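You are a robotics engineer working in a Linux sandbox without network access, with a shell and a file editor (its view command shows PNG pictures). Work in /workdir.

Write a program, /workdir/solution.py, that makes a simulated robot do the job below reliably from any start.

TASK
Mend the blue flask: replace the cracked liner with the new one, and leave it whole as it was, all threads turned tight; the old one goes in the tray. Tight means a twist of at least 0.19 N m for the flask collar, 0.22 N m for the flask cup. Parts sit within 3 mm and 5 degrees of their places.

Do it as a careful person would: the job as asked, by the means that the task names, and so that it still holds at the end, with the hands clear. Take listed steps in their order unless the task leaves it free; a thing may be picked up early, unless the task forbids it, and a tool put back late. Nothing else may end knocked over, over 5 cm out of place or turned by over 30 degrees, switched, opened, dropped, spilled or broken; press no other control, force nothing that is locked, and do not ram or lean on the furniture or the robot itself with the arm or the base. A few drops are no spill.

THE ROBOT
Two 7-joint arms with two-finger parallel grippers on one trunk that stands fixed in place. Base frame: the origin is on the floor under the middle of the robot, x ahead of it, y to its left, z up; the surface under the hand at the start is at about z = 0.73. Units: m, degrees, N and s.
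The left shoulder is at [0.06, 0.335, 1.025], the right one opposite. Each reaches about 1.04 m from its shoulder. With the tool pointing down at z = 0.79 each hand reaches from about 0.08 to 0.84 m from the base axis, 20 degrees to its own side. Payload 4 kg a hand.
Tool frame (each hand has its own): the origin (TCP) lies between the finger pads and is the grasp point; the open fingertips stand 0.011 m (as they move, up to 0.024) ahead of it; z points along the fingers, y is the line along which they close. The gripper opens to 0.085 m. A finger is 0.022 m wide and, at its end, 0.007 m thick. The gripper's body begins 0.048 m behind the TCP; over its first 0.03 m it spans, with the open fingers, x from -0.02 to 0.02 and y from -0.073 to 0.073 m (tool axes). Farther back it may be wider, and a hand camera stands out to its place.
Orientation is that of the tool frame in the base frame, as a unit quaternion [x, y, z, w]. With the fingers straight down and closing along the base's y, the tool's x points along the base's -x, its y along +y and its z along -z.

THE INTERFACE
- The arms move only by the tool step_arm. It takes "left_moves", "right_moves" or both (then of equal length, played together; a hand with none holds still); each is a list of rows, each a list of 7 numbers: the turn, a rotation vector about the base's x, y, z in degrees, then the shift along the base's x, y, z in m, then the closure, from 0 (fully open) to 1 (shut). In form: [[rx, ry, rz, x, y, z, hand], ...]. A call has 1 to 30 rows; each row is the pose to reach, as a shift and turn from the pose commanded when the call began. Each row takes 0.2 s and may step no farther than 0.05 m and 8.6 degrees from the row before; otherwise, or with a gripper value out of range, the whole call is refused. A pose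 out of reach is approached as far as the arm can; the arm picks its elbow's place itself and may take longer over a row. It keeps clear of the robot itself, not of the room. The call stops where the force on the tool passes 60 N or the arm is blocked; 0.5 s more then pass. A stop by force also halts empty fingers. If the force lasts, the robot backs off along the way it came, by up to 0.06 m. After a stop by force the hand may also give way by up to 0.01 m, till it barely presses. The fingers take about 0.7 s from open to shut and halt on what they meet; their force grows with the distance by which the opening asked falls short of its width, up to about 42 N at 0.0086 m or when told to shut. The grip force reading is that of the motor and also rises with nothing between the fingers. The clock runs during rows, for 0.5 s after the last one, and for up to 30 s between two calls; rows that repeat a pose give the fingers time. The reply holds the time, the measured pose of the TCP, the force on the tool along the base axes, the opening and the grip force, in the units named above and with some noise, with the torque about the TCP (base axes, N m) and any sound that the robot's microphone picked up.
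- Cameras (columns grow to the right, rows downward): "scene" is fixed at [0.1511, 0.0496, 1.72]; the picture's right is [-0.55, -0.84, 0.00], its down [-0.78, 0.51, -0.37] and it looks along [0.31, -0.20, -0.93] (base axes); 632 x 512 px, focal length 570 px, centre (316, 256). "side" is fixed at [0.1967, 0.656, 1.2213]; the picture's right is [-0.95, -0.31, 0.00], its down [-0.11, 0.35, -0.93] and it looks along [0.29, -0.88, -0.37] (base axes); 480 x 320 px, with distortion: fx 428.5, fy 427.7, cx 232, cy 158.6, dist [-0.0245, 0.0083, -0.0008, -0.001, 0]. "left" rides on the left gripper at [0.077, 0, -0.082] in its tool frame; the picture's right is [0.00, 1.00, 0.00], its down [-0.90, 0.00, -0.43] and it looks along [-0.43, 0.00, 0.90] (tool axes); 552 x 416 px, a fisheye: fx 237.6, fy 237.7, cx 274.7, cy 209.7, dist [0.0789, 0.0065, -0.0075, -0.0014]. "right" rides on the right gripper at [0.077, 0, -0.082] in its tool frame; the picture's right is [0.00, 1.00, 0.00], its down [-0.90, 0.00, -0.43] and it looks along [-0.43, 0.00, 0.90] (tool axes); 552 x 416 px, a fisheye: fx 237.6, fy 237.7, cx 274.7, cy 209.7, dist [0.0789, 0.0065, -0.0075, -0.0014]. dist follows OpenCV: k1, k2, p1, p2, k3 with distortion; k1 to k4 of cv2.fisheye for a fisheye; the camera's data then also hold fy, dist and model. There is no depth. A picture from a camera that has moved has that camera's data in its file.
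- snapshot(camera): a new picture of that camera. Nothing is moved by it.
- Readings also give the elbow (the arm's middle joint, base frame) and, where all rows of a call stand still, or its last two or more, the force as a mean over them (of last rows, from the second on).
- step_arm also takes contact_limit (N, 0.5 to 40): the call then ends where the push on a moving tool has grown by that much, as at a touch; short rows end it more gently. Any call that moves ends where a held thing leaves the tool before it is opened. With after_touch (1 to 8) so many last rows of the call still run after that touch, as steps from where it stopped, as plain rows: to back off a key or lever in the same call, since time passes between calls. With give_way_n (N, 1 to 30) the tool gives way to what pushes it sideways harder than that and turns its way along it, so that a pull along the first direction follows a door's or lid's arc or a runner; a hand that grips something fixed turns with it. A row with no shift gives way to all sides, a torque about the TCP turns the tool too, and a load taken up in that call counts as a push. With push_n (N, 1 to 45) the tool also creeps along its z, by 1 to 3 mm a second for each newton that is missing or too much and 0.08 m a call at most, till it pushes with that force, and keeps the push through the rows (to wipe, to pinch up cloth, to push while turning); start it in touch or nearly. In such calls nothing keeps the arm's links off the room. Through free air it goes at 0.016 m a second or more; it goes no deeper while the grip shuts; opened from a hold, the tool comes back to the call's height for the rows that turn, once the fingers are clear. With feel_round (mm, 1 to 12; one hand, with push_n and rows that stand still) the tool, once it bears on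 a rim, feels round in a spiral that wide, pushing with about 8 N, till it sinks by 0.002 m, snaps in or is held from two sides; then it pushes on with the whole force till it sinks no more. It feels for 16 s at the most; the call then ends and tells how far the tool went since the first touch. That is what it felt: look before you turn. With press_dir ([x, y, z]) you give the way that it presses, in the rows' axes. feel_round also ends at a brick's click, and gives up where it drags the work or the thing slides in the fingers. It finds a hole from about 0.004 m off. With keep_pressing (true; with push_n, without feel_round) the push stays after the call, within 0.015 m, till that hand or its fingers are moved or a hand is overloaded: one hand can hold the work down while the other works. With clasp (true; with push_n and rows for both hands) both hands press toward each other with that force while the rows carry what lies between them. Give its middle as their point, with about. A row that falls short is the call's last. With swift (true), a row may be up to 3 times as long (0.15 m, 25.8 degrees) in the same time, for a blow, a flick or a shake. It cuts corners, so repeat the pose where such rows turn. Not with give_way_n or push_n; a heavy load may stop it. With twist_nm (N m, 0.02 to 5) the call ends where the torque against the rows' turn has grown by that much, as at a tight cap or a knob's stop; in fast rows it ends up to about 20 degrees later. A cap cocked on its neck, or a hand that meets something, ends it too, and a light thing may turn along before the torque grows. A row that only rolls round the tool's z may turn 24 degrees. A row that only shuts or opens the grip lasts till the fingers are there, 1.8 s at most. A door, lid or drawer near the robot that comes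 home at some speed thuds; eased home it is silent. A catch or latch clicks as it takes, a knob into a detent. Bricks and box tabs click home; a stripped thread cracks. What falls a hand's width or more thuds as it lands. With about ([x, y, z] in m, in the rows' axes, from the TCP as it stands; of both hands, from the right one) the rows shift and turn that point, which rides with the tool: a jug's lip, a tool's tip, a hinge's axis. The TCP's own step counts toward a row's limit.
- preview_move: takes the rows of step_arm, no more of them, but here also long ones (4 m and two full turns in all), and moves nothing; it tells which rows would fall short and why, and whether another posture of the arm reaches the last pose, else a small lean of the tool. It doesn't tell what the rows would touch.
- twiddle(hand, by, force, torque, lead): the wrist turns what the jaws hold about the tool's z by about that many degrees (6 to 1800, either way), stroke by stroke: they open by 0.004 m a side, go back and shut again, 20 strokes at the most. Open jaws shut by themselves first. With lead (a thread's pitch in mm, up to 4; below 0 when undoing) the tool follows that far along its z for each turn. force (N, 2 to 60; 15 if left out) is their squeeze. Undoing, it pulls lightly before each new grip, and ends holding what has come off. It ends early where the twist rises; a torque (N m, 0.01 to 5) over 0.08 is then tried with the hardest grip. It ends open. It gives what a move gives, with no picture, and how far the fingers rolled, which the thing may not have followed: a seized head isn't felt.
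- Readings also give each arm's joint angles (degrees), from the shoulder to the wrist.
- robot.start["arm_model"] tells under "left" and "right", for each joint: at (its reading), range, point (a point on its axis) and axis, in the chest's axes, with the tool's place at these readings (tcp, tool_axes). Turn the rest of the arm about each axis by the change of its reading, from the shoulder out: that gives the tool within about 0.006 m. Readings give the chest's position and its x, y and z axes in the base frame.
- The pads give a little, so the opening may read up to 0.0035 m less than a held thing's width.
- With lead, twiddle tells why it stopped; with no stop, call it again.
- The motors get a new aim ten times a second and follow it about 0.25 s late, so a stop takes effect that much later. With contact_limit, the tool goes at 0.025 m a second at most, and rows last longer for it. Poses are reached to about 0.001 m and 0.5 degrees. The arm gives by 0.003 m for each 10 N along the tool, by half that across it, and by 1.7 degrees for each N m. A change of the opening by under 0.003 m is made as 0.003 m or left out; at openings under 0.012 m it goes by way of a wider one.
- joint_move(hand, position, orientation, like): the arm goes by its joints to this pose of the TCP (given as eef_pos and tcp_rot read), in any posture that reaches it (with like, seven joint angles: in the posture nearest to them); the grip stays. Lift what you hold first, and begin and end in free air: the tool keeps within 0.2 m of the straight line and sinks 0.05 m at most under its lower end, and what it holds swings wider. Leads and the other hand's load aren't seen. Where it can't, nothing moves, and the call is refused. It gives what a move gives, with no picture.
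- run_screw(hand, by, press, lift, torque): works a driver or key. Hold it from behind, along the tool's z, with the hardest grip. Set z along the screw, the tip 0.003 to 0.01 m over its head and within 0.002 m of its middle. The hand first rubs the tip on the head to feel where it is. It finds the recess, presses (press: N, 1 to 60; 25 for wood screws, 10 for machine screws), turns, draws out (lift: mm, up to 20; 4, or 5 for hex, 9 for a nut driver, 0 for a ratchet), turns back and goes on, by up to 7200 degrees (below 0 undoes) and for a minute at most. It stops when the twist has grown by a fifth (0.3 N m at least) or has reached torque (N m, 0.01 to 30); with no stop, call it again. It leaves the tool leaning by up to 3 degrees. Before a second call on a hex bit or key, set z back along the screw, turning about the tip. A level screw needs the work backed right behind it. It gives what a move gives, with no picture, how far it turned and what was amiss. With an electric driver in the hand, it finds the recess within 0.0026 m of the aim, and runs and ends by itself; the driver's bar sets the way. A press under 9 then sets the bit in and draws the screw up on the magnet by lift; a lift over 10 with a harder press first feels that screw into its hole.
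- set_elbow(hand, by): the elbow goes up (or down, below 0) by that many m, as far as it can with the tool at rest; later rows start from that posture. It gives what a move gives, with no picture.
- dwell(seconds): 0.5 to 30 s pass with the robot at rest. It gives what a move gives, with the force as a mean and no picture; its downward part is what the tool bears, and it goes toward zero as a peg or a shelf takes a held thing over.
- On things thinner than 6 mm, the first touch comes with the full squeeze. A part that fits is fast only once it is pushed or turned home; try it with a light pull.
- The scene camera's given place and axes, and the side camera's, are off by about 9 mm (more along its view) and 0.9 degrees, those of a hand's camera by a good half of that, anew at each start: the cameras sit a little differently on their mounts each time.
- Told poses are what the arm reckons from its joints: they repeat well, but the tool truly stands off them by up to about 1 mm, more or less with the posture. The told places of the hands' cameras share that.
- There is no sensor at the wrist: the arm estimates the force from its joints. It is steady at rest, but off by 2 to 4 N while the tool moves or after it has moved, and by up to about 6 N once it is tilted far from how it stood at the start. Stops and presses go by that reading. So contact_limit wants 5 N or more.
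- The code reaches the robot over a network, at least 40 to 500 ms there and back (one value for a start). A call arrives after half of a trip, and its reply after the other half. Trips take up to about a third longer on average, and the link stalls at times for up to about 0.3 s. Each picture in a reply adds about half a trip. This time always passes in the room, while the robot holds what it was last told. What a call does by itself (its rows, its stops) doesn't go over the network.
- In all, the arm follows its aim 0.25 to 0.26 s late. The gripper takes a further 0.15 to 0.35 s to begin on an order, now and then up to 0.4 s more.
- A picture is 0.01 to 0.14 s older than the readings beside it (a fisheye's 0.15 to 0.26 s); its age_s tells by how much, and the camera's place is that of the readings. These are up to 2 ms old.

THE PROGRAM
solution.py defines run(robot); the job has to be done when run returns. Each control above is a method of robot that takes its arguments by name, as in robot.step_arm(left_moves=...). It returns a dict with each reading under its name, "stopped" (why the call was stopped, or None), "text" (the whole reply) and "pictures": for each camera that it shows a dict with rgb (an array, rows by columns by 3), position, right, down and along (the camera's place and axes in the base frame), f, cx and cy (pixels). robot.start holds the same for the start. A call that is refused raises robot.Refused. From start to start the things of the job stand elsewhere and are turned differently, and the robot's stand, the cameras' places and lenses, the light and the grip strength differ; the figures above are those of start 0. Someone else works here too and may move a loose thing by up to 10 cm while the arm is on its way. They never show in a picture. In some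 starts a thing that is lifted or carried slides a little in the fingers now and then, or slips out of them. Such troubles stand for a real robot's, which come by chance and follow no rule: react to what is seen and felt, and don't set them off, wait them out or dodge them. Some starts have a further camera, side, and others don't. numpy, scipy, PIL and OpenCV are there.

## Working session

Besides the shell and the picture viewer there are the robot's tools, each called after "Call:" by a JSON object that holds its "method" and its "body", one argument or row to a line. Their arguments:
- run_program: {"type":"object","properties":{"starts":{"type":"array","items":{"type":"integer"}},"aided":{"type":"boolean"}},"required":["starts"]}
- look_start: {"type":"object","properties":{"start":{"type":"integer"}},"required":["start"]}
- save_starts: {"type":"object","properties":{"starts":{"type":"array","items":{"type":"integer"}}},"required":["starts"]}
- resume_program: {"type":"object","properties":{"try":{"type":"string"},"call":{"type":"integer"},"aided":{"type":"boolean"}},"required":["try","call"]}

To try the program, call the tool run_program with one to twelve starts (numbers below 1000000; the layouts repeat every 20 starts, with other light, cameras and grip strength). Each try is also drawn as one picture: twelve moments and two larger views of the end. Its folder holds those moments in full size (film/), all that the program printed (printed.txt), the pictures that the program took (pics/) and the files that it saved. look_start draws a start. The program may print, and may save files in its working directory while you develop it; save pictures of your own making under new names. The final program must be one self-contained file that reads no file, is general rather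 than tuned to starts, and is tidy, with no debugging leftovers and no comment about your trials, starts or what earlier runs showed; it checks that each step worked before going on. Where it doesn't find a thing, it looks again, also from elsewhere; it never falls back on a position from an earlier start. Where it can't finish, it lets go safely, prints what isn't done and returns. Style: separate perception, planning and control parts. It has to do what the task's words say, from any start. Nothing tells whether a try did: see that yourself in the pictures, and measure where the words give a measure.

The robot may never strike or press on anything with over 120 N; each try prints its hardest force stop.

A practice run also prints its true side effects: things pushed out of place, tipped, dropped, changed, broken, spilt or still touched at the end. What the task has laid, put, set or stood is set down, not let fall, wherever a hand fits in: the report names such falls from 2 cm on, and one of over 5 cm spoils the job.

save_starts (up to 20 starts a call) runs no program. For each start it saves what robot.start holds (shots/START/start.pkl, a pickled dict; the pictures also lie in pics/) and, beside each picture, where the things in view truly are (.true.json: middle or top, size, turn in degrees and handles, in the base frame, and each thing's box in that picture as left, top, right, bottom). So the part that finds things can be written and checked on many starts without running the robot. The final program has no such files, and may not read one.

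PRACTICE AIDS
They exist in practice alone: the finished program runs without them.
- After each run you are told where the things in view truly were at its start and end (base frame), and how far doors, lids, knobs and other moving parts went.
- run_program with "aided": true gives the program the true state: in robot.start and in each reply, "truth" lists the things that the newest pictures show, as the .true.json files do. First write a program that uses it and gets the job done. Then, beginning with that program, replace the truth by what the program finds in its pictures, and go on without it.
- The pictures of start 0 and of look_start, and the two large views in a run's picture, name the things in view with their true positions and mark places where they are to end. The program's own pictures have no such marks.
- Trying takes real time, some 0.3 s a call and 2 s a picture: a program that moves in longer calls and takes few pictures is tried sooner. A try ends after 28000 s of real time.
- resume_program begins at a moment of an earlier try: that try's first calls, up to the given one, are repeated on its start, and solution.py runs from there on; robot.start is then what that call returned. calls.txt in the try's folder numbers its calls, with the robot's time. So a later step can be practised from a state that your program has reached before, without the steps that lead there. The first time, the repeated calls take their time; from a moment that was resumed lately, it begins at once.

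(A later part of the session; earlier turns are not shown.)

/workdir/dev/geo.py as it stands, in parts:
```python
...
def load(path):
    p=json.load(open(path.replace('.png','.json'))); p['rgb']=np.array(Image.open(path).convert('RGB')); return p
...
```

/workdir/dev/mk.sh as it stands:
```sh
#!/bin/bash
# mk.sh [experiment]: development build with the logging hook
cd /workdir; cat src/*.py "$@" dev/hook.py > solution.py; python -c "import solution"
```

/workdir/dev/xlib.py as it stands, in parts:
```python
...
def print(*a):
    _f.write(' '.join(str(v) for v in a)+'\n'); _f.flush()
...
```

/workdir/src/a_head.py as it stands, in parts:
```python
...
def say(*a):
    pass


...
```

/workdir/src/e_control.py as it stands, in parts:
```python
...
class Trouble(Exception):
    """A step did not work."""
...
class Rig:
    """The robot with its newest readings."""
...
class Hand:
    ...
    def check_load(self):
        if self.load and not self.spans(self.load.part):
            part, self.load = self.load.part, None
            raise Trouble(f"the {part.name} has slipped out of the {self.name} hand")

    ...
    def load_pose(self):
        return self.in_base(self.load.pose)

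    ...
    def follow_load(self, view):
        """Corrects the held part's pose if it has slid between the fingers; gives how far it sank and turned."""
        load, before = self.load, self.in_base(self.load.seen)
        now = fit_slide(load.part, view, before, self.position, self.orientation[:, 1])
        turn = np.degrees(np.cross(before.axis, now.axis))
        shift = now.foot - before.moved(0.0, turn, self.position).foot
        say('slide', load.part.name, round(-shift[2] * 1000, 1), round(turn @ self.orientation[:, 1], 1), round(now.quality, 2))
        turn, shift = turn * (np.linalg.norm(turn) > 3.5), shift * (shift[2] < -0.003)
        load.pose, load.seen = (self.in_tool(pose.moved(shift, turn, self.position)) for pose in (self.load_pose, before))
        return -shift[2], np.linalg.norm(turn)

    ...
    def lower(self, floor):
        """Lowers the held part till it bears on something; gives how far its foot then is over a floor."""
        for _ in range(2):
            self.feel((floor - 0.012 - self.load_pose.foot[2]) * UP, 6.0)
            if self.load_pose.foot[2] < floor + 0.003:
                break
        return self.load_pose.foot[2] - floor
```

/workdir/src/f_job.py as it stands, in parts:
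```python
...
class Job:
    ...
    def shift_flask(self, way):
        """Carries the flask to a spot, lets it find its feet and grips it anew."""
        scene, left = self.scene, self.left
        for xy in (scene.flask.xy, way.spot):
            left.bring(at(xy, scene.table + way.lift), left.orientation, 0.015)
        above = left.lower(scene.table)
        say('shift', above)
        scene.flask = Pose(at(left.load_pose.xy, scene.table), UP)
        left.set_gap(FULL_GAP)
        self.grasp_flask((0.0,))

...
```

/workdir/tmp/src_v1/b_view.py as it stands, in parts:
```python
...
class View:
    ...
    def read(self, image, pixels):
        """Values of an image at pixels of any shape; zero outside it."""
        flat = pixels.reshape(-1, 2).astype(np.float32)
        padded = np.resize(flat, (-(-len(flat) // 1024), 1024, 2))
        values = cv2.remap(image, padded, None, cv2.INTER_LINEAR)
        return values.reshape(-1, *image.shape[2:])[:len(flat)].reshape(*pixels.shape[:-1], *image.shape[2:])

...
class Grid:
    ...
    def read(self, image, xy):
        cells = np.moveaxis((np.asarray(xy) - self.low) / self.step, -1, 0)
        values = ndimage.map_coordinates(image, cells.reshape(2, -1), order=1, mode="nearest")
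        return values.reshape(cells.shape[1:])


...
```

```bash
cd /workdir; for r in 020_start139 020_start157; do echo == $r; python dev/show.py $r 0 10000 2>&1 | grep -E "note|slide|side|height|flask|seat|down|TIGHT|shift|hold" | grep -v find | cut -c1-170; done
```

```text
== 020_start139
18 33s hold Hold(azimuth=-105, spot=array([ 0.4846, -0.0346]), lift=0.0) [('new liner', 1, array([0.4, 0.1]))]
27 53s note new liner [-0.0003 -0.0006  0.0011] [ 0.  0. -1.] 0.52
33 61s slide new liner -0.8 0.0 0.49
34 64s down new liner [ 0.0003  0.0001 -0.0001]
44 90s side [0.0003 0.0016 0.    ] 0.55
46 92s side [0. 0. 0.] 0.51
49 99s note casing [0.0004 0.0009 0.0022] [ 0.9975  0.0002 -0.07  ] 0.3
56 113s slide casing -0.0 0.0 0.29
56 113s flask ['cracked liner', 'collar', 'stopper', 'cup'] [ 0.4846 -0.0346] [ 0.4838 -0.0342] 0.45 0.46
71 161s note cup [ 0.0018 -0.0002 -0.0037] [-0.0027  0.0067 -1.    ] 0.59
76 170s slide cup -1.5 -0.9 0.46
78 177s down cup [ 0.0001  0.     -0.    ]
87 192s slide casing 0.8 -0.9 0.29
87 192s flask ['cracked liner', 'collar', 'stopper'] [ 0.4846 -0.0347] [ 0.4846 -0.0351] 0.44 0.4
92 202s note stopper [ 0.0007  0.0009 -0.    ] [-0.0018  0.0009 -1.    ] 0.46
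97 213s slide stopper -1.1 0.4 0.36
99 221s down stopper [0.0004 0.     0.0001]
108 236s slide casing 0.8 -0.9 0.28
108 236s flask ['cracked liner', 'collar'] [ 0.4846 -0.0346] [ 0.4846 -0.0353] 0.36 0.42
129 302s note collar [-0.0007 -0.0003  0.0008] [-0.0015  0.0083 -1.    ] 0.34
134 312s slide collar -0.8 -0.9 0.28
136 320s down collar [ 0.0004 -0.      0.0005]
146 337s slide casing 0.4 -1.3 0.34
146 337s flask ['cracked liner'] [ 0.4846 -0.0349] [ 0.4838 -0.0342] 0.35 0.38
151 347s note cracked liner [ 0.0027 -0.0001  0.002 ] [-0.0234  0.0008 -0.9997] 0.33
156 358s slide cracked liner -0.4 -0.4 0.46
158 365s down cracked liner [-0.0003  0.0002  0.0002]
167 381s slide casing 0.4 -1.3 0.33
167 381s flask [] [ 0.4846 -0.0353] [ 0.4846 -0.0349] 0.42 0.46
168 381s note casing [0.0004 0.0002 0.0019] [ 0.9985  0.0002 -0.0554] 0.37
178 399s note new liner [-0.0019  0.0006  0.0019] [-0.0001 -0.0045 -1.    ] 0.42
181 405s slide new liner 0.7 -0.9 0.33
182 405s slide casing -0.0 0.0 0.35
185 418s seat new liner 0.0001 [0.0003 0.0007]
193 433s slide casing -0.0 0.0 0.35
193 433s flask ['new liner'] [ 0.4844 -0.0349] [ 0.4849 -0.0355] 0.35 0.36
203 453s note collar [-0.0002  0.0005  0.0005] [ 0.  0. -1.] 0.37
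206 461s slide collar 0.8 0.0 0.24
207 461s slide casing -0.0 0.0 0.35
209 468s seat collar 0.0076 [-0.0005  0.0002]
210 468s height collar [-0.0009  0.0001  0.0131] 0.2
212 475s seat collar -0.0001 [-0.0003  0.    ]
263 577s TIGHT at -2
266 581s height collar [-0.0006 -0.0005 -0.0003] 0.38
272 592s slide casing 0.8 -0.9 0.28
272 592s flask ['new liner', 'collar'] [ 0.4843 -0.0348] [ 0.4847 -0.0352] 0.4 0.4
283 615s note stopper [-0.0018  0.0001  0.0013] [-0.0132 -0.0014 -0.9999] 0.45
287 624s slide stopper -0.0 0.0 0.45
288 624s slide casing 0.4 -0.4 0.29
289 629s seat stopper 0.0001 [0.0008 0.0006]
297 643s slide casing 0.0 -0.4 0.28
297 643s flask ['new liner', 'collar', 'stopper'] [ 0.4845 -0.035 ] [ 0.4841 -0.0349] 0.43 0.4
306 663s note cup [ 0.0006  0.0005 -0.003 ] [ 0.0017  0.001  -1.    ] 0.44
309 671s slide cup 0.4 0.9 0.43
310 671s slide casing 0.4 -0.4 0.29
312 679s seat cup -0.0 [0.0001 0.0002]
351 759s TIGHT at -7
354 763s height cup [-0.0002  0.0007  0.0003] 0.62
== 020_start157
18 24s hold Hold(azimuth=-95, spot=array([0.52, 0.02]), lift=0.015) [('new liner', 1, array([0.4, 0.1]))]
27 41s note new liner [ 0.0006 -0.0018  0.0007] [-0.0134  0.0078 -0.9999] 0.48
30 43s slide new liner -0.8 0.0 0.43
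31 46s down new liner [-0.0003  0.0009  0.0001]
41 67s side [0. 0. 0.] 0.52
43 69s side [-0.0003  0.0009  0.    ] 0.49
46 74s note casing [ 0.0001  0.001  -0.0008] [ 0.9989 -0.0048 -0.0473] 0.27
49 80s shift -9.81327504083751e-05
52 82s side [-0.0008  0.0015  0.    ] 0.36
55 85s note casing [0.     0.0009 0.0008] [ 0.9982 -0.0015 -0.0601] 0.27
62 96s slide casing -0.0 0.0 0.26
62 96s flask ['cracked liner', 'collar', 'stopper', 'cup'] [0.5191 0.0185] [0.5191 0.0185] 0.42 0.39
77 139s note cup [ 0.0009  0.0003 -0.0035] [-0.0203  0.0033 -0.9998] 0.53
81 145s slide cup -0.8 -0.5 0.48
83 151s down cup [ 0.0004 -0.0001 -0.    ]
93 165s slide casing -0.0 0.0 0.29
93 165s flask ['cracked liner', 'collar', 'stopper'] [0.5202 0.0181] [0.5191 0.0177] 0.42 0.42
98 172s note stopper [ 0.0018  0.0001 -0.0024] [-0.0278 -0.0036 -0.9996] 0.47
103 181s slide stopper -0.0 0.0 0.49
105 188s down stopper [ 0.0005 -0.0004 -0.0001]
114 200s slide casing -0.0 0.0 0.31
114 200s flask ['cracked liner', 'collar'] [0.5193 0.0183] [0.5197 0.0179] 0.4 0.44
135 258s note collar [-0.001  -0.0001 -0.0016] [ 0.0011  0.0089 -1.    ] 0.36
140 266s slide collar 3.4 0.4 0.25
142 272s down collar [ 0.0003 -0.0003 -0.0004]
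151 287s slide casing -0.4 0.0 0.34
151 287s flask ['cracked liner'] [0.5191 0.0181] [0.5187 0.0177] 0.39 0.4
156 294s note cracked liner [0.0015 0.0001 0.0007] [-0.022  -0.0009 -0.9998] 0.4
161 302s slide cracked liner -1.1 0.0 0.44
163 308s down cracked liner [ 0.0003 -0.0005 -0.0003]
172 322s slide casing -0.0 0.0 0.34
172 322s flask [] [0.5189 0.0179] [0.5193 0.0187] 0.42 0.5
173 322s note casing [0.0004 0.0008 0.003 ] [ 0.9982 -0.0015 -0.0601] 0.36
182 333s note new liner [-0.0016  0.0005  0.0014] [-0.0018 -0.0009 -1.    ] 0.34
185 338s slide new liner -1.1 0.9 0.35
186 338s slide casing -0.0 0.0 0.34
189 349s seat new liner 0.0 [-0.0006  0.0005]
197 361s slide casing -0.0 0.0 0.33
197 361s flask ['new liner'] [0.5191 0.0183] [0.5191 0.0187] 0.35 0.42
206 375s note collar [ 0.0001  0.0005 -0.0016] [ 0.0019  0.0006 -1.    ] 0.41
209 382s slide collar 0.8 0.0 0.33
210 382s slide casing -0.0 0.0 0.32
211 386s seat collar -0.0003 [ 0.0002 -0.0001]
246 458s TIGHT at -6
249 461s height collar [-0.0002  0.0004  0.    ] 0.39
255 470s slide casing -0.4 0.9 0.3
255 470s flask ['new liner', 'collar'] [0.5187 0.0192] [0.5191 0.0185] 0.4 0.44
264 485s note stopper [ 0.0006  0.0003 -0.0017] [-0.017   0.0033 -0.9999] 0.44
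268 492s slide stopper 1.1 -3.9 0.5
271 495s slide stopper 1.5 -0.9 0.49
273 501s down stopper [-0.0001  0.0001 -0.0001]
282 514s slide casing -0.4 0.9 0.31
282 514s flask ['new liner', 'collar'] [0.5193 0.0189] [0.5189 0.0189] 0.39 0.44
290 527s note stopper [ 0.001   0.     -0.0013] [-0.0316  0.0017 -0.9995] 0.48
293 532s slide stopper 2.2 -5.2 0.45
296 535s slide stopper 0.7 4.4 0.56
299 538s slide stopper 0.7 0.9 0.48
301 544s down stopper [0.0001 0.0003 0.0006]
310 557s slide casing -0.4 0.9 0.31
310 557s flask ['new liner', 'collar'] [0.5187 0.0192] [0.5191 0.0189] 0.4 0.45
319 570s note stopper [ 0.0012  0.0003 -0.0013] [-0.0312 -0.0028 -0.9995] 0.49
322 575s slide stopper 1.9 -5.2 0.45
325 578s slide stopper 0.4 3.9 0.55
328 580s slide stopper 0.4 0.5 0.54
330 587s down stopper [ 0.0005 -0.0004  0.0003]
339 600s slide casing -0.4 0.9 0.3
339 600s flask ['new liner', 'collar'] [0.5193 0.0191] [0.5189 0.0191] 0.4 0.44
348 613s note stopper [ 0.0009  0.0003 -0.0015] [-0.0258  0.0023 -0.9997] 0.5
351 618s slide stopper -0.4 0.8 0.51
352 618s slide casing -0.4 0.9 0.31
353 622s seat stopper -0.0003 [0.0004 0.0001]
361 633s slide casing -0.7 1.3 0.3
361 633s flask ['new liner', 'collar', 'stopper'] [0.5195 0.0187] [0.5195 0.0191] 0.42 0.42
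370 649s note cup [ 0.0011  0.0002 -0.0034] [-0.0163 -0.0056 -0.9999] 0.44
373 655s slide cup -0.8 0.0 0.54
374 655s slide casing -0.4 0.9 0.31
376 662s seat cup 0.0001 [-0.0001 -0.0004]
408 719s TIGHT at -4
411 722s height cup [-0.0006  0.0015  0.0006] 0.59
423 737s shift 0.015501517253724173
426 739s side [-0.0015 -0.0004  0.    ] 0.39
429 742s note casing [0.     0.0007 0.0004] [ 0.9985  0.0003 -0.054 ] 0.26
```

```bash
cd /workdir; python dev/show.py 020_start157 412 440 tcs | cut -c1-220; echo; python dev/show.py 020_start157 44 56 tcs | cut -c1-220
```

```text
412 724s locate/fly/raise_elbow r [0.5188, 0.0196, 1.0013] F [-1.3, -1.0, -0.5] gap 0.0853  
413 726s fly/go/move r [0.518, -0.1931, 1.0002] F [0.8, 0.9, 0.4] gap 0.0853  
415 727s fly/go/move r [0.5173, -0.1921, 0.9779] F [0.0, -1.0, 1.4] gap 0.0853  
417 727s tray 0.9 1.13 Tray(xy=array([ 0.516, -0.192]), yaw=np.int64(0))
418 729s let_go/go/move r [0.5174, -0.1926, 1.0181] F [0.3, -0.2, -0.5] gap 0.0853  
419 731s put_flask_back/go/move r [0.3991, -0.2601, 1.1] F [1.1, 0.7, -0.6] gap 0.0853  
420 733s bring/go/move l [0.5193, 0.0184, 0.8311] F [-0.6, 0.0, 3.1] gap 0.064  
421 |    T | casing (0.593, 0.085, 0.805) t0 y-81 | new liner (0.593, 0.085, 0.825) t0 y74 | cup (0.593, 0.085, 0.896) t0 y12
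421 735s bring/go/move l [0.5928, 0.0852, 0.8311] F [-1.5, -1.5, 3.9] gap 0.064  
422 736s lower/feel/move l [0.593, 0.0853, 0.8311] F [-1.1, -1.6, 2.5] gap 0.064 stopped in row 3 (left hand): the force on the tool changed by as much 
423 737s lower/feel/move l [0.5931, 0.0853, 0.8311] F [-1.5, 0.0, 1.8] gap 0.064 stopped in row 2 (left hand): the force on the tool changed by as much 
423 737s shift 0.015501517253724173
424 738s shift_flask/set_gap/rows l [0.5931, 0.0853, 0.831] F [-1.7, 0.0, 1.1] gap 0.0853  
425 739s grasp_flask/go/move l [0.5937, 0.0857, 0.8153] F [-1.2, -0.9, 0.9] gap 0.0853  
426 739s side [-0.0015 -0.0004  0.    ] 0.39
427 740s grasp_flask/feel/move l [0.5922, 0.0858, 0.8156] F [-1.7, 0.0, 0.4] gap 0.0853  
428 742s grip/set_gap/rows l [0.5922, 0.0859, 0.816] F [-0.3, 0.1, 0.6] gap 0.0636  
429 742s note casing [0.     0.0007 0.0004] [ 0.9985  0.0003 -0.054 ] 0.26
430 744s release_flask/set_gap/rows l [0.5922, 0.0858, 0.8161] F [-0.6, 0.0, 0.5] gap 0.0848  
431 746s release_flask/go/move l [0.6023, 0.2101, 0.8156] F [-2.4, -1.0, 1.6] gap 0.0848  
432 748s release_flask/go/move l [0.6026, 0.2098, 1.0006] F [-0.1, 0.1, 0.4] gap 0.0848  

44 72s grasp_flask/feel/move l [0.5932, 0.0873, 0.8158] F [-0.8, 0.5, 1.1] gap 0.0853  
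45 74s grip/set_gap/rows l [0.5932, 0.0873, 0.8159] F [-1.3, 0.6, 2.0] gap 0.0649  
46 74s note casing [ 0.0001  0.001  -0.0008] [ 0.9989 -0.0048 -0.0473] 0.27
47 |    T | casing (0.592, 0.085, 0.82) t0 y-74 | cup (0.592, 0.085, 0.911) t0 y-74
47 76s bring/go/move l [0.5923, 0.087, 0.8307] F [-0.6, -0.3, -3.1] gap 0.0649  
48 |    T | casing (0.52, 0.019, 0.82) t0 y-74 | cup (0.52, 0.019, 0.912) t0 y-74
48 78s bring/go/move l [0.5203, 0.0204, 0.8312] F [-1.2, -1.1, -2.7] gap 0.0649  
49 |    T | casing (0.52, 0.019, 0.805) t0 y-74 | cup (0.52, 0.019, 0.896) t0 y-74
49 80s lower/feel/move l [0.5204, 0.0204, 0.8158] F [-0.8, -0.2, -0.8] gap 0.0649 stopped in row 6 (left hand): the force on the tool changed by as much 
49 80s shift -9.81327504083751e-05
50 81s shift_flask/set_gap/rows l [0.5204, 0.0204, 0.8158] F [-0.6, -0.4, -0.5] gap 0.0853  
51 82s grasp_flask/go/move l [0.5204, 0.0203, 0.8153] F [-0.8, 0.1, 1.0] gap 0.0853  
52 82s side [-0.0008  0.0015  0.    ] 0.36
53 83s grasp_flask/feel/move l [0.5199, 0.0211, 0.8154] F [-0.6, -1.0, 0.5] gap 0.0853  
54 85s grip/set_gap/rows l [0.52, 0.0212, 0.8156] F [-0.8, -0.1, 0.9] gap 0.0645  
55 85s note casing [0.     0.0009 0.0008] [ 0.9982 -0.0015 -0.0601] 0.27
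56 89s fly/go/move r [0.5197, 0.0221, 0.9998] F [-0.9, -1.5, 0.2] gap 0.0853  
```

```bash
cd /workdir; cat > dev/t21.py <<'E'
import sys,json,glob
d=glob.glob('/workdir/runs/*'+sys.argv[1]+'*')[-1]; a,b=map(int,sys.argv[2:4])
for l in open(d+'/calls.jsonl'):
    c=json.loads(l)
    if c['call']=='say' or not a<=c['n']<=b: continue
    r=c['reply']
    if 'left_eef_pos' not in r: continue
    t={x['name']:x for x in r.get('truth') or [] if 'centre' in x}
    print(c['n'],c['call'],'/'.join(c['stack'][-4:-1]),r['left_eef_pos'],'F',r['left_wrist_force'],'T',r['left_ft_torque'],r['left_finger_gap'],r['left_gripper_force'],t.get('flask casing',{}).get('centre'),t.get('flask casing',{}).get('tilt'), list((r.get('pictures') or {})))
E
python dev/t21.py 020_start157 404 425; python dev/show.py 019_start137 0 10000 cs | grep -n -E "shift|bring.* l |lower.* l "
```

```text
404 step_arm tighten/turn/rows [0.5195, 0.0217, 0.8154] F [-1.0, 1.2, 0.5] T [0.15, 0.04, -0.31] 0.064 41.3 [0.519, 0.02, 0.805] 0 []
405 step_arm tighten/turn/rows [0.5193, 0.0216, 0.8155] F [0.4, 0.9, 1.3] T [0.04, -0.11, -0.87] 0.064 41.3 [0.519, 0.02, 0.805] 0 []
406 dwell screw_on/tighten/twist [0.5194, 0.0215, 0.8155] F [0.2, 0.9, 1.8] T [0.09, -0.02, -0.85] 0.064 40.9 [0.519, 0.02, 0.805] 0 []
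407 dwell screw_on/tighten/twist [0.5195, 0.0215, 0.8155] F [0.4, 0.4, 1.3] T [-0.05, -0.16, -0.8] 0.064 41.1 [0.519, 0.02, 0.805] 0 []
408 dwell screw_on/tighten/twist [0.5195, 0.0214, 0.8155] F [0.0, 0.1, 1.3] T [0.06, -0.28, -0.68] 0.064 40.9 [0.519, 0.02, 0.805] 0 []
409 step_arm let_go/set_gap/rows [0.5198, 0.0217, 0.8155] F [-1.0, 1.2, 1.8] T [0.18, -0.17, -0.04] 0.064 40.5 [0.519, 0.02, 0.805] 0 []
410 step_arm let_go/go/move [0.5198, 0.0217, 0.8155] F [-0.2, 1.2, 1.5] T [0.1, -0.05, -0.11] 0.064 41.0 [0.519, 0.02, 0.805] 0 []
412 set_elbow locate/fly/raise_elbow [0.5198, 0.0217, 0.8155] F [-0.6, 1.0, 1.9] T [0.23, -0.17, -0.08] 0.064 40.6 [0.519, 0.02, 0.805] 0 []
413 step_arm fly/go/move [0.5198, 0.0217, 0.8155] F [-0.6, 1.5, 1.4] T [0.13, -0.11, -0.03] 0.064 41.0 [0.519, 0.02, 0.805] 0 []
415 step_arm fly/go/move [0.5198, 0.0217, 0.8155] F [-1.0, 1.1, 1.6] T [0.16, -0.26, -0.02] 0.064 40.7 [0.519, 0.02, 0.805] 0 []
418 step_arm let_go/go/move [0.5198, 0.0217, 0.8155] F [-1.3, 1.4, 1.4] T [0.05, -0.11, 0.04] 0.064 41.2 [0.519, 0.02, 0.805] 0 []
419 step_arm put_flask_back/go/move [0.5197, 0.0216, 0.8155] F [-1.8, 0.5, 1.8] T [0.01, -0.1, 0.12] 0.064 40.3 [0.519, 0.02, 0.805] 0 []
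420 step_arm bring/go/move [0.5193, 0.0184, 0.8311] F [-0.6, 0.0, 3.1] T [-0.17, 0.07, 0.05] 0.064 43.8 [0.519, 0.019, 0.805] 0 []
421 step_arm bring/go/move [0.5928, 0.0852, 0.8311] F [-1.5, -1.5, 3.9] T [-0.02, -0.09, 0.02] 0.064 43.2 [0.593, 0.085, 0.805] 0 []
422 step_arm lower/feel/move [0.593, 0.0853, 0.8311] F [-1.1, -1.6, 2.5] T [-0.07, -0.15, 0.01] 0.064 43.8 [0.593, 0.085, 0.805] 0 []
423 step_arm lower/feel/move [0.5931, 0.0853, 0.8311] F [-1.5, 0.0, 1.8] T [-0.13, -0.13, 0.16] 0.064 44.3 [0.593, 0.085, 0.805] 0 []
424 step_arm shift_flask/set_gap/rows [0.5931, 0.0853, 0.831] F [-1.7, 0.0, 1.1] T [0.01, -0.16, 0.17] 0.0853 0.1 [0.593, 0.085, 0.805] 0 []
425 step_arm grasp_flask/go/move [0.5937, 0.0857, 0.8153] F [-1.2, -0.9, 0.9] T [-0.07, -0.1, -0.09] 0.0853 0.1 [0.593, 0.085, 0.805] 0 []
22:27 46s bring/go/move l [0.4783, 0.1175, 0.9263] F [1.3, 1.2, -1.2] gap 0.0325  
23:28 48s bring/go/move l [0.3996, 0.1001, 0.9268] F [3.3, 0.0, 0.3] gap 0.032  
41:45 82s shift_flask/go/move l [0.5935, 0.0849, 0.8314] F [1.4, 2.6, -5.7] gap 0.0645  
42:46 85s shift_flask/go/move l [0.5195, 0.0199, 0.8332] F [4.2, 5.2, 2.6] gap 0.0645  
43:48 86s shift_flask/feel/move l [0.5195, 0.0199, 0.8331] F [3.5, 4.8, 1.2] gap 0.0645 stopped in row 2 (left hand): the force on the tool changed by as much 
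44:48 86s shift True [-0.0005 -0.0007  0.0166]
45:49 88s shift_flask/set_gap/rows l [0.5194, 0.0199, 0.8331] F [3.3, 4.4, 0.2] gap 0.0853  
46:50 89s shift_flask/go/move l [0.5203, 0.0205, 0.8158] F [2.1, 3.1, 2.1] gap 0.0853  
398:341 687s shift_flask/go/move l [0.5169, 0.0183, 0.8309] F [2.7, 1.1, -7.5] gap 0.0637  
399:342 689s shift_flask/go/move l [0.5945, 0.0783, 0.8309] F [2.5, 1.1, -3.7] gap 0.0637  
400:344 692s shift_flask/feel/move l [0.5952, 0.0777, 0.816] F [3.3, 2.3, -0.3] gap 0.0637 stopped in row 6 (left hand): the force on the tool changed by as much 
401:344 692s shift True [-0.0001 -0.0007 -0.0001]
402:345 693s shift_flask/set_gap/rows l [0.5952, 0.0777, 0.816] F [3.2, 2.4, 0.2] gap 0.0853  
403:346 694s shift_flask/go/move l [0.5932, 0.0842, 0.8162] F [4.4, 1.2, 0.6] gap 0.0853  
```

```bash
cd /workdir; cat dev/t6.py; timeout 550 python dev/t6.py 2>&1 | cut -c1-200 | tail -50
```

```text
exec(open('/workdir/dev/lib.py').read())
SC=pickle.load(open('/workdir/tmp/scenes.pkl','rb'))
def scene_of(k):
    d,txy,tyaw,f,n=SC[k]; S=Surroundings.__new__(Surroundings); S.__dict__.update(d); S.grid=Grid(0.01)
    return Scene(S,S.table,Tray(txy,tyaw),Pose(at(f,S.table),UP),[OLD_LINER,COLLAR,STOPPER,CUP],{NEW_LINER:Pose(at(n,S.table),UP)})
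def px(xy): return (int((0.66-xy[1])*300),int((0.92-xy[0])*300))
def show(sc,plan):
    S=sc.surroundings
    im=np.dstack([np.clip(S.heights,0,1)*500+(S.heights>0)*60,(S.bare_reach>0)*70.,(sc.tray.outside(S.grid.xy)<0)*155.])
    im=np.ascontiguousarray(cv2.resize(im[::-1,::-1],None,fx=3,fy=3,interpolation=cv2.INTER_NEAREST).clip(0,255).astype(np.uint8))
    cv2.circle(im,px(sc.flask.xy),10,(90,90,255),1); n=sc.loose[NEW_LINER].xy; cv2.circle(im,px(n),7,(255,255,255),1)
    if not plan: return im,'NONE',None
    hold,moves=plan; arm,place=moves[0][1:] if moves else (None,n); txt=f'az {hold.azimuth} lift {hold.lift} arm {arm and arm.side}'
    if arm:
        w,z=plan_route(sc,arm,NEW_LINER,n,place,sc.table+0.015); txt+=f' z {z-sc.table:.3f} lean {plan_grip(sc,arm,NEW_LINER,at(n,sc.table))[2]}'
        for a,b in zip([n]+w,w): cv2.line(im,px(a),px(b),(255,255,255))
    w=sc.held(hold).having(NEW_LINER,place)
    for b in hand_balls(*w.hold_pose(hold.spot,hold.azimuth),0.065): cv2.circle(im,px(b),int(b[3]*300),(160,160,160),1)
    cv2.circle(im,px(hold.spot),10,(90,90,255),-1); cv2.circle(im,px(place),7,(255,255,255),-1)
    for part,col in((CUP,(255,230,150)),(STOPPER,(255,0,0)),(COLLAR,(0,0,0))):
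        c,xy=next(spots_for(w,part,hold.spot),(None,None))
        if c is None: txt+=' NOPARK'; continue
        w=replace(w,fitted=w.fitted[:-1]); r=plan_route(w,RIGHT,part,hold.spot,xy,w.table+flask_shape(w.fitted).height+0.025)
        w=w.having(part,xy); cv2.circle(im,px(xy),int(part.radius*300),col,-1); txt+=f' {c:.2f}{"" if r else " NOROUTE"}'
    w=replace(w,fitted=[]); t=next(spots_in_tray(w),None)
    if t is None: txt+=' NOTRAY'
    else:
        cv2.circle(im,px(t),7,(200,140,0),-1); r=plan_route(w,RIGHT,OLD_LINER,hold.spot,t[:2],w.table+0.175); txt+='' if r else ' NOOLDROUTE'; w=w.having(OLD_LINER,t[:2])
    g=plan_grip(w,RIGHT,NEW_LINER,at(place,w.table)); r=plan_route(w,RIGHT,NEW_LINER,place,hold.spot,w.table+0.175)
    txt+=f' new lean {g and g[2]}{"" if r else " NONEWROUTE"} R {RIGHT.spread(place):.3f}'
    if hold.lift:
        back=plan_return(replace(w,loose={OLD_LINER:w.loose[OLD_LINER]} if t is not None else {},fitted=list(ASSEMBLY)),sc.flask.xy); txt+=f' back {back.lift if back else "NOBACK"}'
    return im,txt.replace('np.float64',''),w
if __name__=='__main__':
    ims=[]; say=lambda *a:None
    for k in range(20):
        sc=scene_of(k); t0=time.time(); plan=plan_work(sc); t=time.time()-t0
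        im,txt,w=show(sc,plan)
        if w:
            t0=time.time(); again=plan_work(replace(w,hold=None)); txt+=f' | again {time.time()-t0:.1f}s '+(f'{again[0].azimuth} {again[0].lift} {[m[0].name for m in again[1]]}' if again else 'NONE')
        print(k,'%.1fs'%t,txt); cv2.putText(im,str(k),(180,232),0,0.6,(0,255,255),2); ims.append(im)
    save(tile(ims,5))
0 0.8s az -95 lift 0.0 arm None 0.15 0.17 0.21 new lean 12 R 0.619 | again 0.8s -95 0.0 []
1 0.4s az -85 lift 0.0 arm None 0.15 0.32 0.33 new lean 0 R 0.581 | again 0.5s -85 0.0 []
2 0.5s az -75 lift 0.015 arm 1 z 0.015 lean 0 0.15 0.17 0.22 new lean 0 R 0.534 back 0.015 | again 0.6s -75 0.0 []
3 0.7s az -85 lift 0.0 arm None 0.22 0.19 0.24 new lean 0 R 0.586 | again 0.6s -95 0.0 []
4 0.5s az -75 lift 0.015 arm 1 z 0.015 lean 12 0.29 0.36 0.37 new lean 0 R 0.435 back 0.015 | again 0.4s -75 0.0 []
5 0.4s az -85 lift 0.015 arm None 0.14 0.18 0.27 new lean 0 R 0.509 back 0.015 | again 6.4s -85 0.0 []
6 0.7s az -75 lift 0.0 arm -1 z 0.015 lean 24 0.17 0.39 0.42 new lean 0 R 0.553 | again 3.4s -75 0.0 []
7 0.8s az -85 lift 0.0 arm 1 z 0.015 lean 0 0.15 0.23 0.26 new lean 0 R 0.528 | again 1.5s -85 0.0 []
8 0.8s az -105 lift 0.0 arm 1 z 0.015 lean 0 0.16 0.24 0.24 new lean 0 R 0.542 | again 0.7s -105 0.0 []
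9 0.5s az -75 lift 0.0 arm None 0.14 0.15 0.32 new lean 12 R 0.668 | again 0.8s -75 0.0 []
10 0.6s az -95 lift 0.0 arm 1 z 0.015 lean 0 0.14 0.19 0.24 new lean 0 R 0.560 | again 0.3s -95 0.0 []
11 0.8s az -95 lift 0.015 arm 1 z 0.015 lean 0 0.25 0.28 0.38 new lean 0 R 0.535 back 0.015 | again 1.2s -95 0.0 []
12 0.4s az -75 lift 0.0 arm None 0.17 0.19 0.27 new lean 0 R 0.430 | again 0.2s -75 0.0 []
13 0.5s az -75 lift 0.015 arm 1 z 0.015 lean 0 0.27 0.27 0.29 new lean 0 R 0.496 back 0.015 | again 0.3s -75 0.0 []
14 1.0s az -85 lift 0.015 arm 1 z 0.015 lean 0 0.23 0.27 0.27 new lean 0 R 0.558 back 0.015 | again 0.5s -85 0.0 []
15 0.8s az -85 lift 0.0 arm 1 z 0.015 lean 0 0.15 0.27 0.33 new lean 0 R 0.590 | again 6.6s -85 0.0 []
16 0.7s az -95 lift 0.0 arm 1 z 0.015 lean 0 0.17 0.35 0.36 new lean 0 R 0.550 | again 0.5s -95 0.0 []
17 0.6s az -95 lift 0.015 arm 1 z 0.015 lean 0 0.15 0.30 0.40 new lean 0 R 0.552 back 0.015 | again 0.5s -95 0.0 []
18 0.6s az -85 lift 0.015 arm None 0.25 0.28 0.43 new lean 0 R 0.513 back 0.015 | again 0.6s -85 0.0 []
19 0.7s az -105 lift 0.0 arm 1 z 0.015 lean 0 0.15 0.23 0.28 new lean 0 R 0.552 | again 1.3s -105 0.0 []
```

```bash
cd /workdir; python - <<'E'
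import re
p='src/e_control.py'; s=open(p).read()
s=s.replace("""        turn, shift = turn * (np.linalg.norm(turn) > 3.5), shift * (shift[2] < -0.003)
""","""        noise = 3.5 if load.part.height > 0.05 else 7.0
        turn, shift = turn * (np.linalg.norm(turn) > noise), shift * (shift[2] < -0.003)
""")
open(p,'w').write(s)
p='src/f_job.py'; s=open(p).read()
s=s.replace("""        above = left.lower(scene.table)
        say('shift', above)
""","""        left.lower(scene.table)
        say('shift', left.load_pose.foot[2] - scene.table)
""")
open(p,'w').write(s)
E
cat > dev/x_trouble.py <<'E'


# ---- development only: forced troubles
import sys as _sys
_SETS = [
    [('take_off/set_down/carry', 'cup', 2, 'raise'), ('take_off/unscrew/turn', 'collar', 2, 'raise'), ('put_on/measure_flask', None, 2, 'raise'),
     ('screw_on/turn', 'collar', 2, 'raise'), ('put_on/seat', 'cup', 1, 'raise')],
    [('take_hold/set_down/carry', 'new liner', 2, 'raise'), ('take_hold/shift_flask/bring', None, 1, 'raise'), ('take_off/set_down/carry', 'cracked liner', 2, 'raise'),
     ('put_on/carry', 'new liner', 2, 'raise'), ('put_on/let_go', None, 4, 'raise'), ('put_flask_back/shift_flask/bring', None, 2, 'raise')],
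    [('take_off/pull_free', 'stopper', 2, 'drop'), ('take_off/pull_free', 'cracked liner', 2, 'drop'), ('unscrew/pull_free', 'cup', 2, 'drop'),
     ('unscrew/pull_free', 'collar', 2, 'drop'), ('put_on/pick_up/note_load', 'collar', 1, 'liftdrop'), ('put_on/pick_up/note_load', 'new liner', 1, 'liftdrop')],
]
_call = Rig.call
_state = {}
def _forced(self, name, **k):
    reply = _call(self, name, **k)
    if 'set' not in _state:
        _state['set'] = [list(t) for t in _SETS[_CHOOSE(self.robot.start)]]; say('FORCED SET', _state['set'])
    stack = []; f = _sys._getframe(1)
    while f and f.f_code.co_name != 'run': stack.append(f.f_code.co_name); f = f.f_back
    stack = '/'.join(stack[::-1])
    for t in _state['set']:
        hands = [h for h in (self.right, self.left) if h.load and h.load.part.name == t[1]]
        if t[2] > 0 and t[0] in stack and (t[1] is None or hands) and 'clear_hands' not in stack:
            t[2] -= 1
            if t[2] == 0:
                say('FORCED', t, stack)
                if t[3] == 'raise': raise Trouble('forced')
                h = hands[0]
                if t[3] == 'liftdrop': _call(self, 'step_arm', **{h.name + '_moves': [[0, 0, 0, 0, 0, 0.02, 1.0]]})
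                _call(self, 'step_arm', **{h.name + '_moves': [[0, 0, 0, 0, 0, 0, 0.0]]})
                _call(self, 'step_arm', **{h.name + '_moves': [[0, 0, 0, 0, 0, 0.04, 0.0], [0, 0, 0, 0, 0, 0.07, 0.0]]})
                _call(self, 'step_arm', **{h.name + '_moves': [[0, 0, 0, 0, 0, 0, 1.0]]})
                if name == 'snapshot': h.check_load()
    return reply
Rig.call = _forced
def _CHOOSE(start):
    c = [t['centre'] for t in start['truth'] if t['name'] == 'flask casing'][0]
    spread = np.hypot(c[0] - 0.06, c[1] + 0.335)
    return 1 if spread > 0.615 else 0 if int(abs(start['right_eef_pos'][0]) * 1e4) % 2 else 2
E
dev/mk.sh dev/x_trouble.py
```

```text
(no output)
```

Call:
{"method": "run_program", "body": {
  "starts": [160,162,168,179,171,166],
  "aided": true
}}

```text
start 160: the program ran to its end; ended at 989 s after 477 calls; force stops 0; side effects: none; picture: runs/021_start160/film.png
truly, at the start (base frame, m): flask casing middle [0.593, -0.05, 0.805], turned -63.0 degrees; new liner middle [0.469, 0.129, 0.817], turned -103.0 degrees; flask cup middle [0.593, -0.05, 0.896], turned -63.0 degrees; tray top [0.515, -0.29, 0.734], turned -90.0 degrees; lemon box middle [0.565, 0.305, 0.739], turned -4.0 degrees; tray middle [0.515, -0.29, 0.745], turned -90.0 degrees
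truly, at the end (base frame, m): flask casing middle [0.58, -0.053, 0.805], turned -66.0 degrees; new liner middle [0.469, 0.129, 0.817], turned -103.0 degrees; flask cup middle [0.58, -0.053, 0.902], turned -156.0 degrees; tray top [0.515, -0.29, 0.734], turned -90.0 degrees; tray middle [0.515, -0.29, 0.745], turned -90.0 degrees; lemon box middle [0.565, 0.305, 0.739], turned -4.0 degrees; teal mailer right inner wall middle [0.445, 0.408, 0.731], turned to -0.0 degrees (shut 90.0, open 0.0); teal mailer right wall top middle [0.445, 0.435, 0.731], turned to -0.0 degrees (shut 90.0, open 0.0); lime box middle [0.585, 0.385, 0.739], turned 3.0 degrees; teal mailer right outer wall middle [0.445, 0.462, 0.731], turned to -0.0 degrees (shut 90.0, open 0.0); teal mailer right front ear middle [0.373, 0.469, 0.731], turned to -0.0 degrees (shut 90.0, open 0.0)
truly, parts that move: teal mailer right inner wall turns from 90 (shut) to 0 (open) degrees: -0 at the start, -0 to -0 on the way, -0 at the end; teal mailer right wall top turns from 90 (shut) to 0 (open) degrees: -0 at the start, -0 to -0 on the way, -0 at the end; teal mailer right outer wall turns from 90 (shut) to 0 (open) degrees: -0 at the start, -0 to -0 on the way, -0 at the end; teal mailer right front ear turns from 90 (shut) to 0 (open) degrees: -0 at the start, -0 to -0 on the way, -0 at the end; teal mailer right back ear turns from 90 (shut) to 0 (open) degrees: 0 at the start, 0 to 0 on the way, 0 at the end; teal mailer right lid wing turns from 90 (shut) to 0 (open) degrees: 0 at the start, 0 to 0 on the way, 0 at the end; teal mailer back wall turns from 90 (shut) to 0 (open) degrees: -0 at the start, -0 to -0 on the way, -0 at the end; teal mailer lid turns from 90 (shut) to 0 (open) degrees: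 -0 at the start, -0 to -0 on the way, -0 at the end
Trouble: the cup has slipped out of the right hand.
Trouble: the right hand did not get hold of the cup.
Trouble: the right hand did not get hold of the cup.
Trouble: the right hand did not get hold of the cup.
Trouble: the right hand did not get hold of the cup.
Trouble: the right hand did not get hold of the cup.
Trouble: the right hand did not get hold of the cup.
Trouble: the right hand did not get hold of the cup.
Trouble: the right hand did not get hold of the cup.
Trouble: the right hand did not get hold of the cup.
Not done: the new liner is not known to be in place on the flask.
Not done: the collar is not known to be in place on the flask.
Not done: the stopper is not known to be in place on the flask.
Not done: the cup is not known to be in place on the flask.
Not done: the cracked liner is not known to be in the tray.

start 162: the program ran to its end; ended at 1728 s after 910 calls; force stops 0; side effects: none; picture: runs/021_start162/film.png
truly, at the start (base frame, m): flask casing middle [0.514, 0.096, 0.805], turned -117.0 degrees; new liner middle [0.464, 0.196, 0.817], turned -163.0 degrees; flask cup middle [0.514, 0.096, 0.896], turned -117.0 degrees; tray top [0.415, -0.19, 0.734], turned -90.0 degrees; tray middle [0.415, -0.19, 0.745], turned -90.0 degrees; lemon box middle [0.465, 0.405, 0.739], turned -4.0 degrees
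truly, at the end (base frame, m): flask casing middle [0.514, 0.096, 0.805], turned -133.0 degrees; new liner middle [0.514, 0.096, 0.825], turned 65.0 degrees; flask cup middle [0.514, 0.096, 0.896], turned -52.0 degrees; cracked liner middle [0.411, -0.194, 0.821], turned 38.0 degrees; tray top [0.415, -0.19, 0.734], turned -90.0 degrees; lemon box middle [0.465, 0.405, 0.739], turned -4.0 degrees; leaflet middle [0.75, 0.125, 0.863], turned -96.0 degrees; tray middle [0.415, -0.19, 0.745], turned -90.0 degrees; lime box middle [0.485, 0.485, 0.739], turned 3.0 degrees; teal mailer right inner wall middle [0.345, 0.508, 0.731], turned to -0.0 degrees (shut 90.0, open 0.0); teal mailer right wall top middle [0.345, 0.535, 0.731], turned to -0.0 degrees (shut 90.0, open 0.0)
truly, parts that move: teal mailer right inner wall turns from 90 (shut) to 0 (open) degrees: -0 at the start, -0 to -0 on the way, -0 at the end; teal mailer right wall top turns from 90 (shut) to 0 (open) degrees: -0 at the start, -0 to -0 on the way, -0 at the end; teal mailer right back ear turns from 90 (shut) to 0 (open) degrees: 0 at the start, 0 to 0 on the way, 0 at the end; teal mailer right lid wing turns from 90 (shut) to 0 (open) degrees: 0 at the start, 0 to 0 on the way, 0 at the end; teal mailer right outer wall turns from 90 (shut) to 0 (open) degrees: -0 at the start, -0 to -0 on the way, -0 at the end; teal mailer right front ear turns from 90 (shut) to 0 (open) degrees: -0 at the start, -0 to -0 on the way, -0 at the end
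Trouble: the new liner has slipped out of the left hand.
Trouble: forced.
Trouble: forced.
Trouble: forced.
Trouble: something has been moved.
Trouble: forced.
Trouble: forced.
Trouble: the right hand did not get hold of the collar.
Trouble: forced.
Done: the flask is mended and the cracked liner is in the tray.

start 168: the program ran to its end; ended at 1297 s after 674 calls; force stops 0; side effects: none; picture: runs/021_start168/film.png
truly, at the start (base frame, m): flask casing middle [0.36, 0.012, 0.805], turned -123.0 degrees; new liner middle [0.416, 0.187, 0.817], turned 169.0 degrees; flask cup middle [0.36, 0.012, 0.896], turned -123.0 degrees; tray top [0.415, -0.19, 0.734], turned -90.0 degrees; tray middle [0.415, -0.19, 0.745], turned -90.0 degrees; leaflet middle [0.739, -0.095, 0.863], turned -83.0 degrees
truly, at the end (base frame, m): flask casing middle [0.355, 0.011, 0.805], turned -123.0 degrees; new liner middle [0.355, 0.012, 0.825], turned 93.0 degrees; flask cup middle [0.355, 0.011, 0.896], turned -18.0 degrees; cracked liner middle [0.415, -0.194, 0.821], turned -51.0 degrees; tray middle [0.415, -0.19, 0.745], turned -90.0 degrees; lemon box middle [0.465, 0.405, 0.739], turned -4.0 degrees
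truly, parts that move: teal mailer right inner wall turns from 90 (shut) to 0 (open) degrees: -0 at the start, -0 to -0 on the way, -0 at the end; teal mailer right wall top turns from 90 (shut) to 0 (open) degrees: -0 at the start, -0 to -0 on the way, -0 at the end; teal mailer right outer wall turns from 90 (shut) to 0 (open) degrees: -0 at the start, -0 to -0 on the way, -0 at the end; teal mailer right back ear turns from 90 (shut) to 0 (open) degrees: 0 at the start, 0 to 0 on the way, 0 at the end; teal mailer right lid wing turns from 90 (shut) to 0 (open) degrees: 0 at the start, 0 to 0 on the way, 0 at the end; teal mailer right front ear turns from 90 (shut) to 0 (open) degrees: -0 at the start, -0 to -0 on the way, -0 at the end
Trouble: forced.
Trouble: forced.
Trouble: the cracked liner has slipped out of the right hand.
Trouble: forced.
Trouble: forced.
Trouble: forced.
Done: the flask is mended and the cracked liner is in the tray.

start 179: the program ran to its end; ended at 972 s after 494 calls; force stops 0; side effects: none; picture: runs/021_start179/film.png
truly, at the start (base frame, m): flask casing middle [0.485, -0.035, 0.805], turned -116.0 degrees; new liner middle [0.466, 0.122, 0.817], turned 170.0 degrees; flask cup middle [0.485, -0.035, 0.896], turned -116.0 degrees; tray top [0.415, -0.19, 0.734], turned -90.0 degrees; tray middle [0.415, -0.19, 0.745], turned -90.0 degrees
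truly, at the end (base frame, m): flask casing middle [0.477, -0.035, 0.805], turned -118.0 degrees; new liner middle [0.382, 0.082, 0.817], turned 160.0 degrees; flask cup middle [0.477, -0.035, 0.902], turned 150.0 degrees; tray top [0.415, -0.19, 0.734], turned -90.0 degrees; tray middle [0.415, -0.19, 0.745], turned -90.0 degrees; lemon box middle [0.465, 0.405, 0.739], turned -4.0 degrees; leaflet middle [0.673, -0.087, 0.863], turned -92.0 degrees
truly, parts that move: teal mailer right inner wall turns from 90 (shut) to 0 (open) degrees: -0 at the start, -0 to -0 on the way, -0 at the end; teal mailer right wall top turns from 90 (shut) to 0 (open) degrees: -0 at the start, -0 to -0 on the way, -0 at the end; teal mailer right lid wing turns from 90 (shut) to 0 (open) degrees: 0 at the start, 0 to 0 on the way, 0 at the end
Trouble: the cup has slipped out of the right hand.
Trouble: the right hand did not get hold of the cup.
Trouble: the right hand did not get hold of the cup.
Trouble: the right hand did not get hold of the cup.
Trouble: the right hand did not get hold of the cup.
Trouble: the right hand did not get hold of the cup.
Trouble: the right hand did not get hold of the cup.
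Trouble: the right hand did not get hold of the cup.
Trouble: the right hand did not get hold of the cup.
Trouble: the right hand did not get hold of the cup.
Not done: the new liner is not known to be in place on the flask.
Not done: the collar is not known to be in place on the flask.
Not done: the stopper is not known to be in place on the flask.
Not done: the cup is not known to be in place on the flask.
Not done: the cracked liner is not known to be in the tray.

start 171: the program ran to its end; ended at 1503 s after 842 calls; force stops 0; side effects: none; picture: runs/021_start171/film.png
truly, at the start (base frame, m): flask casing middle [0.618, 0.045, 0.805], turned -73.0 degrees; new liner middle [0.496, 0.075, 0.817], turned 47.0 degrees; flask cup middle [0.618, 0.045, 0.896], turned -73.0 degrees; tray top [0.515, -0.19, 0.734], turned -90.0 degrees; tray middle [0.515, -0.19, 0.745], turned -90.0 degrees
truly, at the end (base frame, m): flask casing middle [0.619, 0.044, 0.805], turned -81.0 degrees; new liner middle [0.619, 0.043, 0.825], turned -93.0 degrees; flask cup middle [0.619, 0.044, 0.896], turned 10.0 degrees; cracked liner middle [0.517, -0.189, 0.821], turned -6.0 degrees; tray top [0.515, -0.19, 0.734], turned -90.0 degrees; leaflet middle [0.847, 0.014, 0.863], turned -95.0 degrees; lemon box middle [0.565, 0.405, 0.739], turned -4.0 degrees; tray middle [0.515, -0.19, 0.745], turned -90.0 degrees; lime box middle [0.585, 0.485, 0.739], turned 3.0 degrees
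truly, parts that move: teal mailer right inner wall turns from 90 (shut) to 0 (open) degrees: -0 at the start, -0 to -0 on the way, -0 at the end; teal mailer right wall top turns from 90 (shut) to 0 (open) degrees: -0 at the start, -0 to -0 on the way, -0 at the end; teal mailer right outer wall turns from 90 (shut) to 0 (open) degrees: -0 at the start, -0 to -0 on the way, -0 at the end; teal mailer right back ear turns from 90 (shut) to 0 (open) degrees: 0 at the start, 0 to 0 on the way, 0 at the end; teal mailer right front ear turns from 90 (shut) to 0 (open) degrees: -0 at the start, -0 to -0 on the way, -0 at the end
Trouble: forced.
Trouble: forced.
Trouble: forced.
Trouble: the new liner has slipped out of the right hand.
Trouble: forced.
Trouble: forced.
Trouble: the stopper has slipped out of the right hand.
Trouble: forced.
Done: the flask is mended and the cracked liner is in the tray.

start 166: the program ran to its end; ended at 1398 s after 721 calls; force stops 0; side effects: none; picture: runs/021_start166/film.png
truly, at the start (base frame, m): flask casing middle [0.438, 0.033, 0.805], turned -127.0 degrees; new liner middle [0.569, 0.217, 0.817], turned -35.0 degrees; flask cup middle [0.438, 0.033, 0.896], turned -127.0 degrees; tray top [0.565, -0.24, 0.734], turned -90.0 degrees; tray middle [0.565, -0.24, 0.745], turned -90.0 degrees; lemon box middle [0.615, 0.355, 0.739], turned -4.0 degrees
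truly, at the end (base frame, m): flask casing middle [0.437, 0.034, 0.805], turned -133.0 degrees; new liner middle [0.437, 0.033, 0.825], turned -116.0 degrees; flask cup middle [0.437, 0.034, 0.896], turned -43.0 degrees; cracked liner middle [0.593, -0.236, 0.821], turned 20.0 degrees; tray top [0.565, -0.24, 0.734], turned -90.0 degrees; lemon box middle [0.615, 0.355, 0.739], turned -4.0 degrees; tray middle [0.565, -0.24, 0.745], turned -90.0 degrees; teal mailer right inner wall middle [0.495, 0.458, 0.731], turned to -0.0 degrees (shut 90.0, open 0.0); teal mailer right wall top middle [0.495, 0.485, 0.731], turned to -0.0 degrees (shut 90.0, open 0.0); lime box middle [0.635, 0.435, 0.739], turned 3.0 degrees
truly, parts that move: teal mailer right inner wall turns from 90 (shut) to 0 (open) degrees: -0 at the start, -0 to -0 on the way, -0 at the end; teal mailer right wall top turns from 90 (shut) to 0 (open) degrees: -0 at the start, -0 to -0 on the way, -0 at the end; teal mailer right outer wall turns from 90 (shut) to 0 (open) degrees: -0 at the start, -0 to -0 on the way, -0 at the end; teal mailer right back ear turns from 90 (shut) to 0 (open) degrees: 0 at the start, 0 to 0 on the way, 0 at the end; teal mailer right front ear turns from 90 (shut) to 0 (open) degrees: -0 at the start, -0 to -0 on the way, -0 at the end; teal mailer right lid wing turns from 90 (shut) to 0 (open) degrees: 0 at the start, 0 to 0 on the way, 0 at the end; teal mailer back wall turns from 90 (shut) to 0 (open) degrees: -0 at the start, -0 to -0 on the way, -0 at the end
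Trouble: forced.
Trouble: forced.
Trouble: forced.
Trouble: the right hand did not get hold of the collar.
Trouble: forced.
Trouble: forced.
Done: the flask is mended and the cracked liner is in the tray.
```

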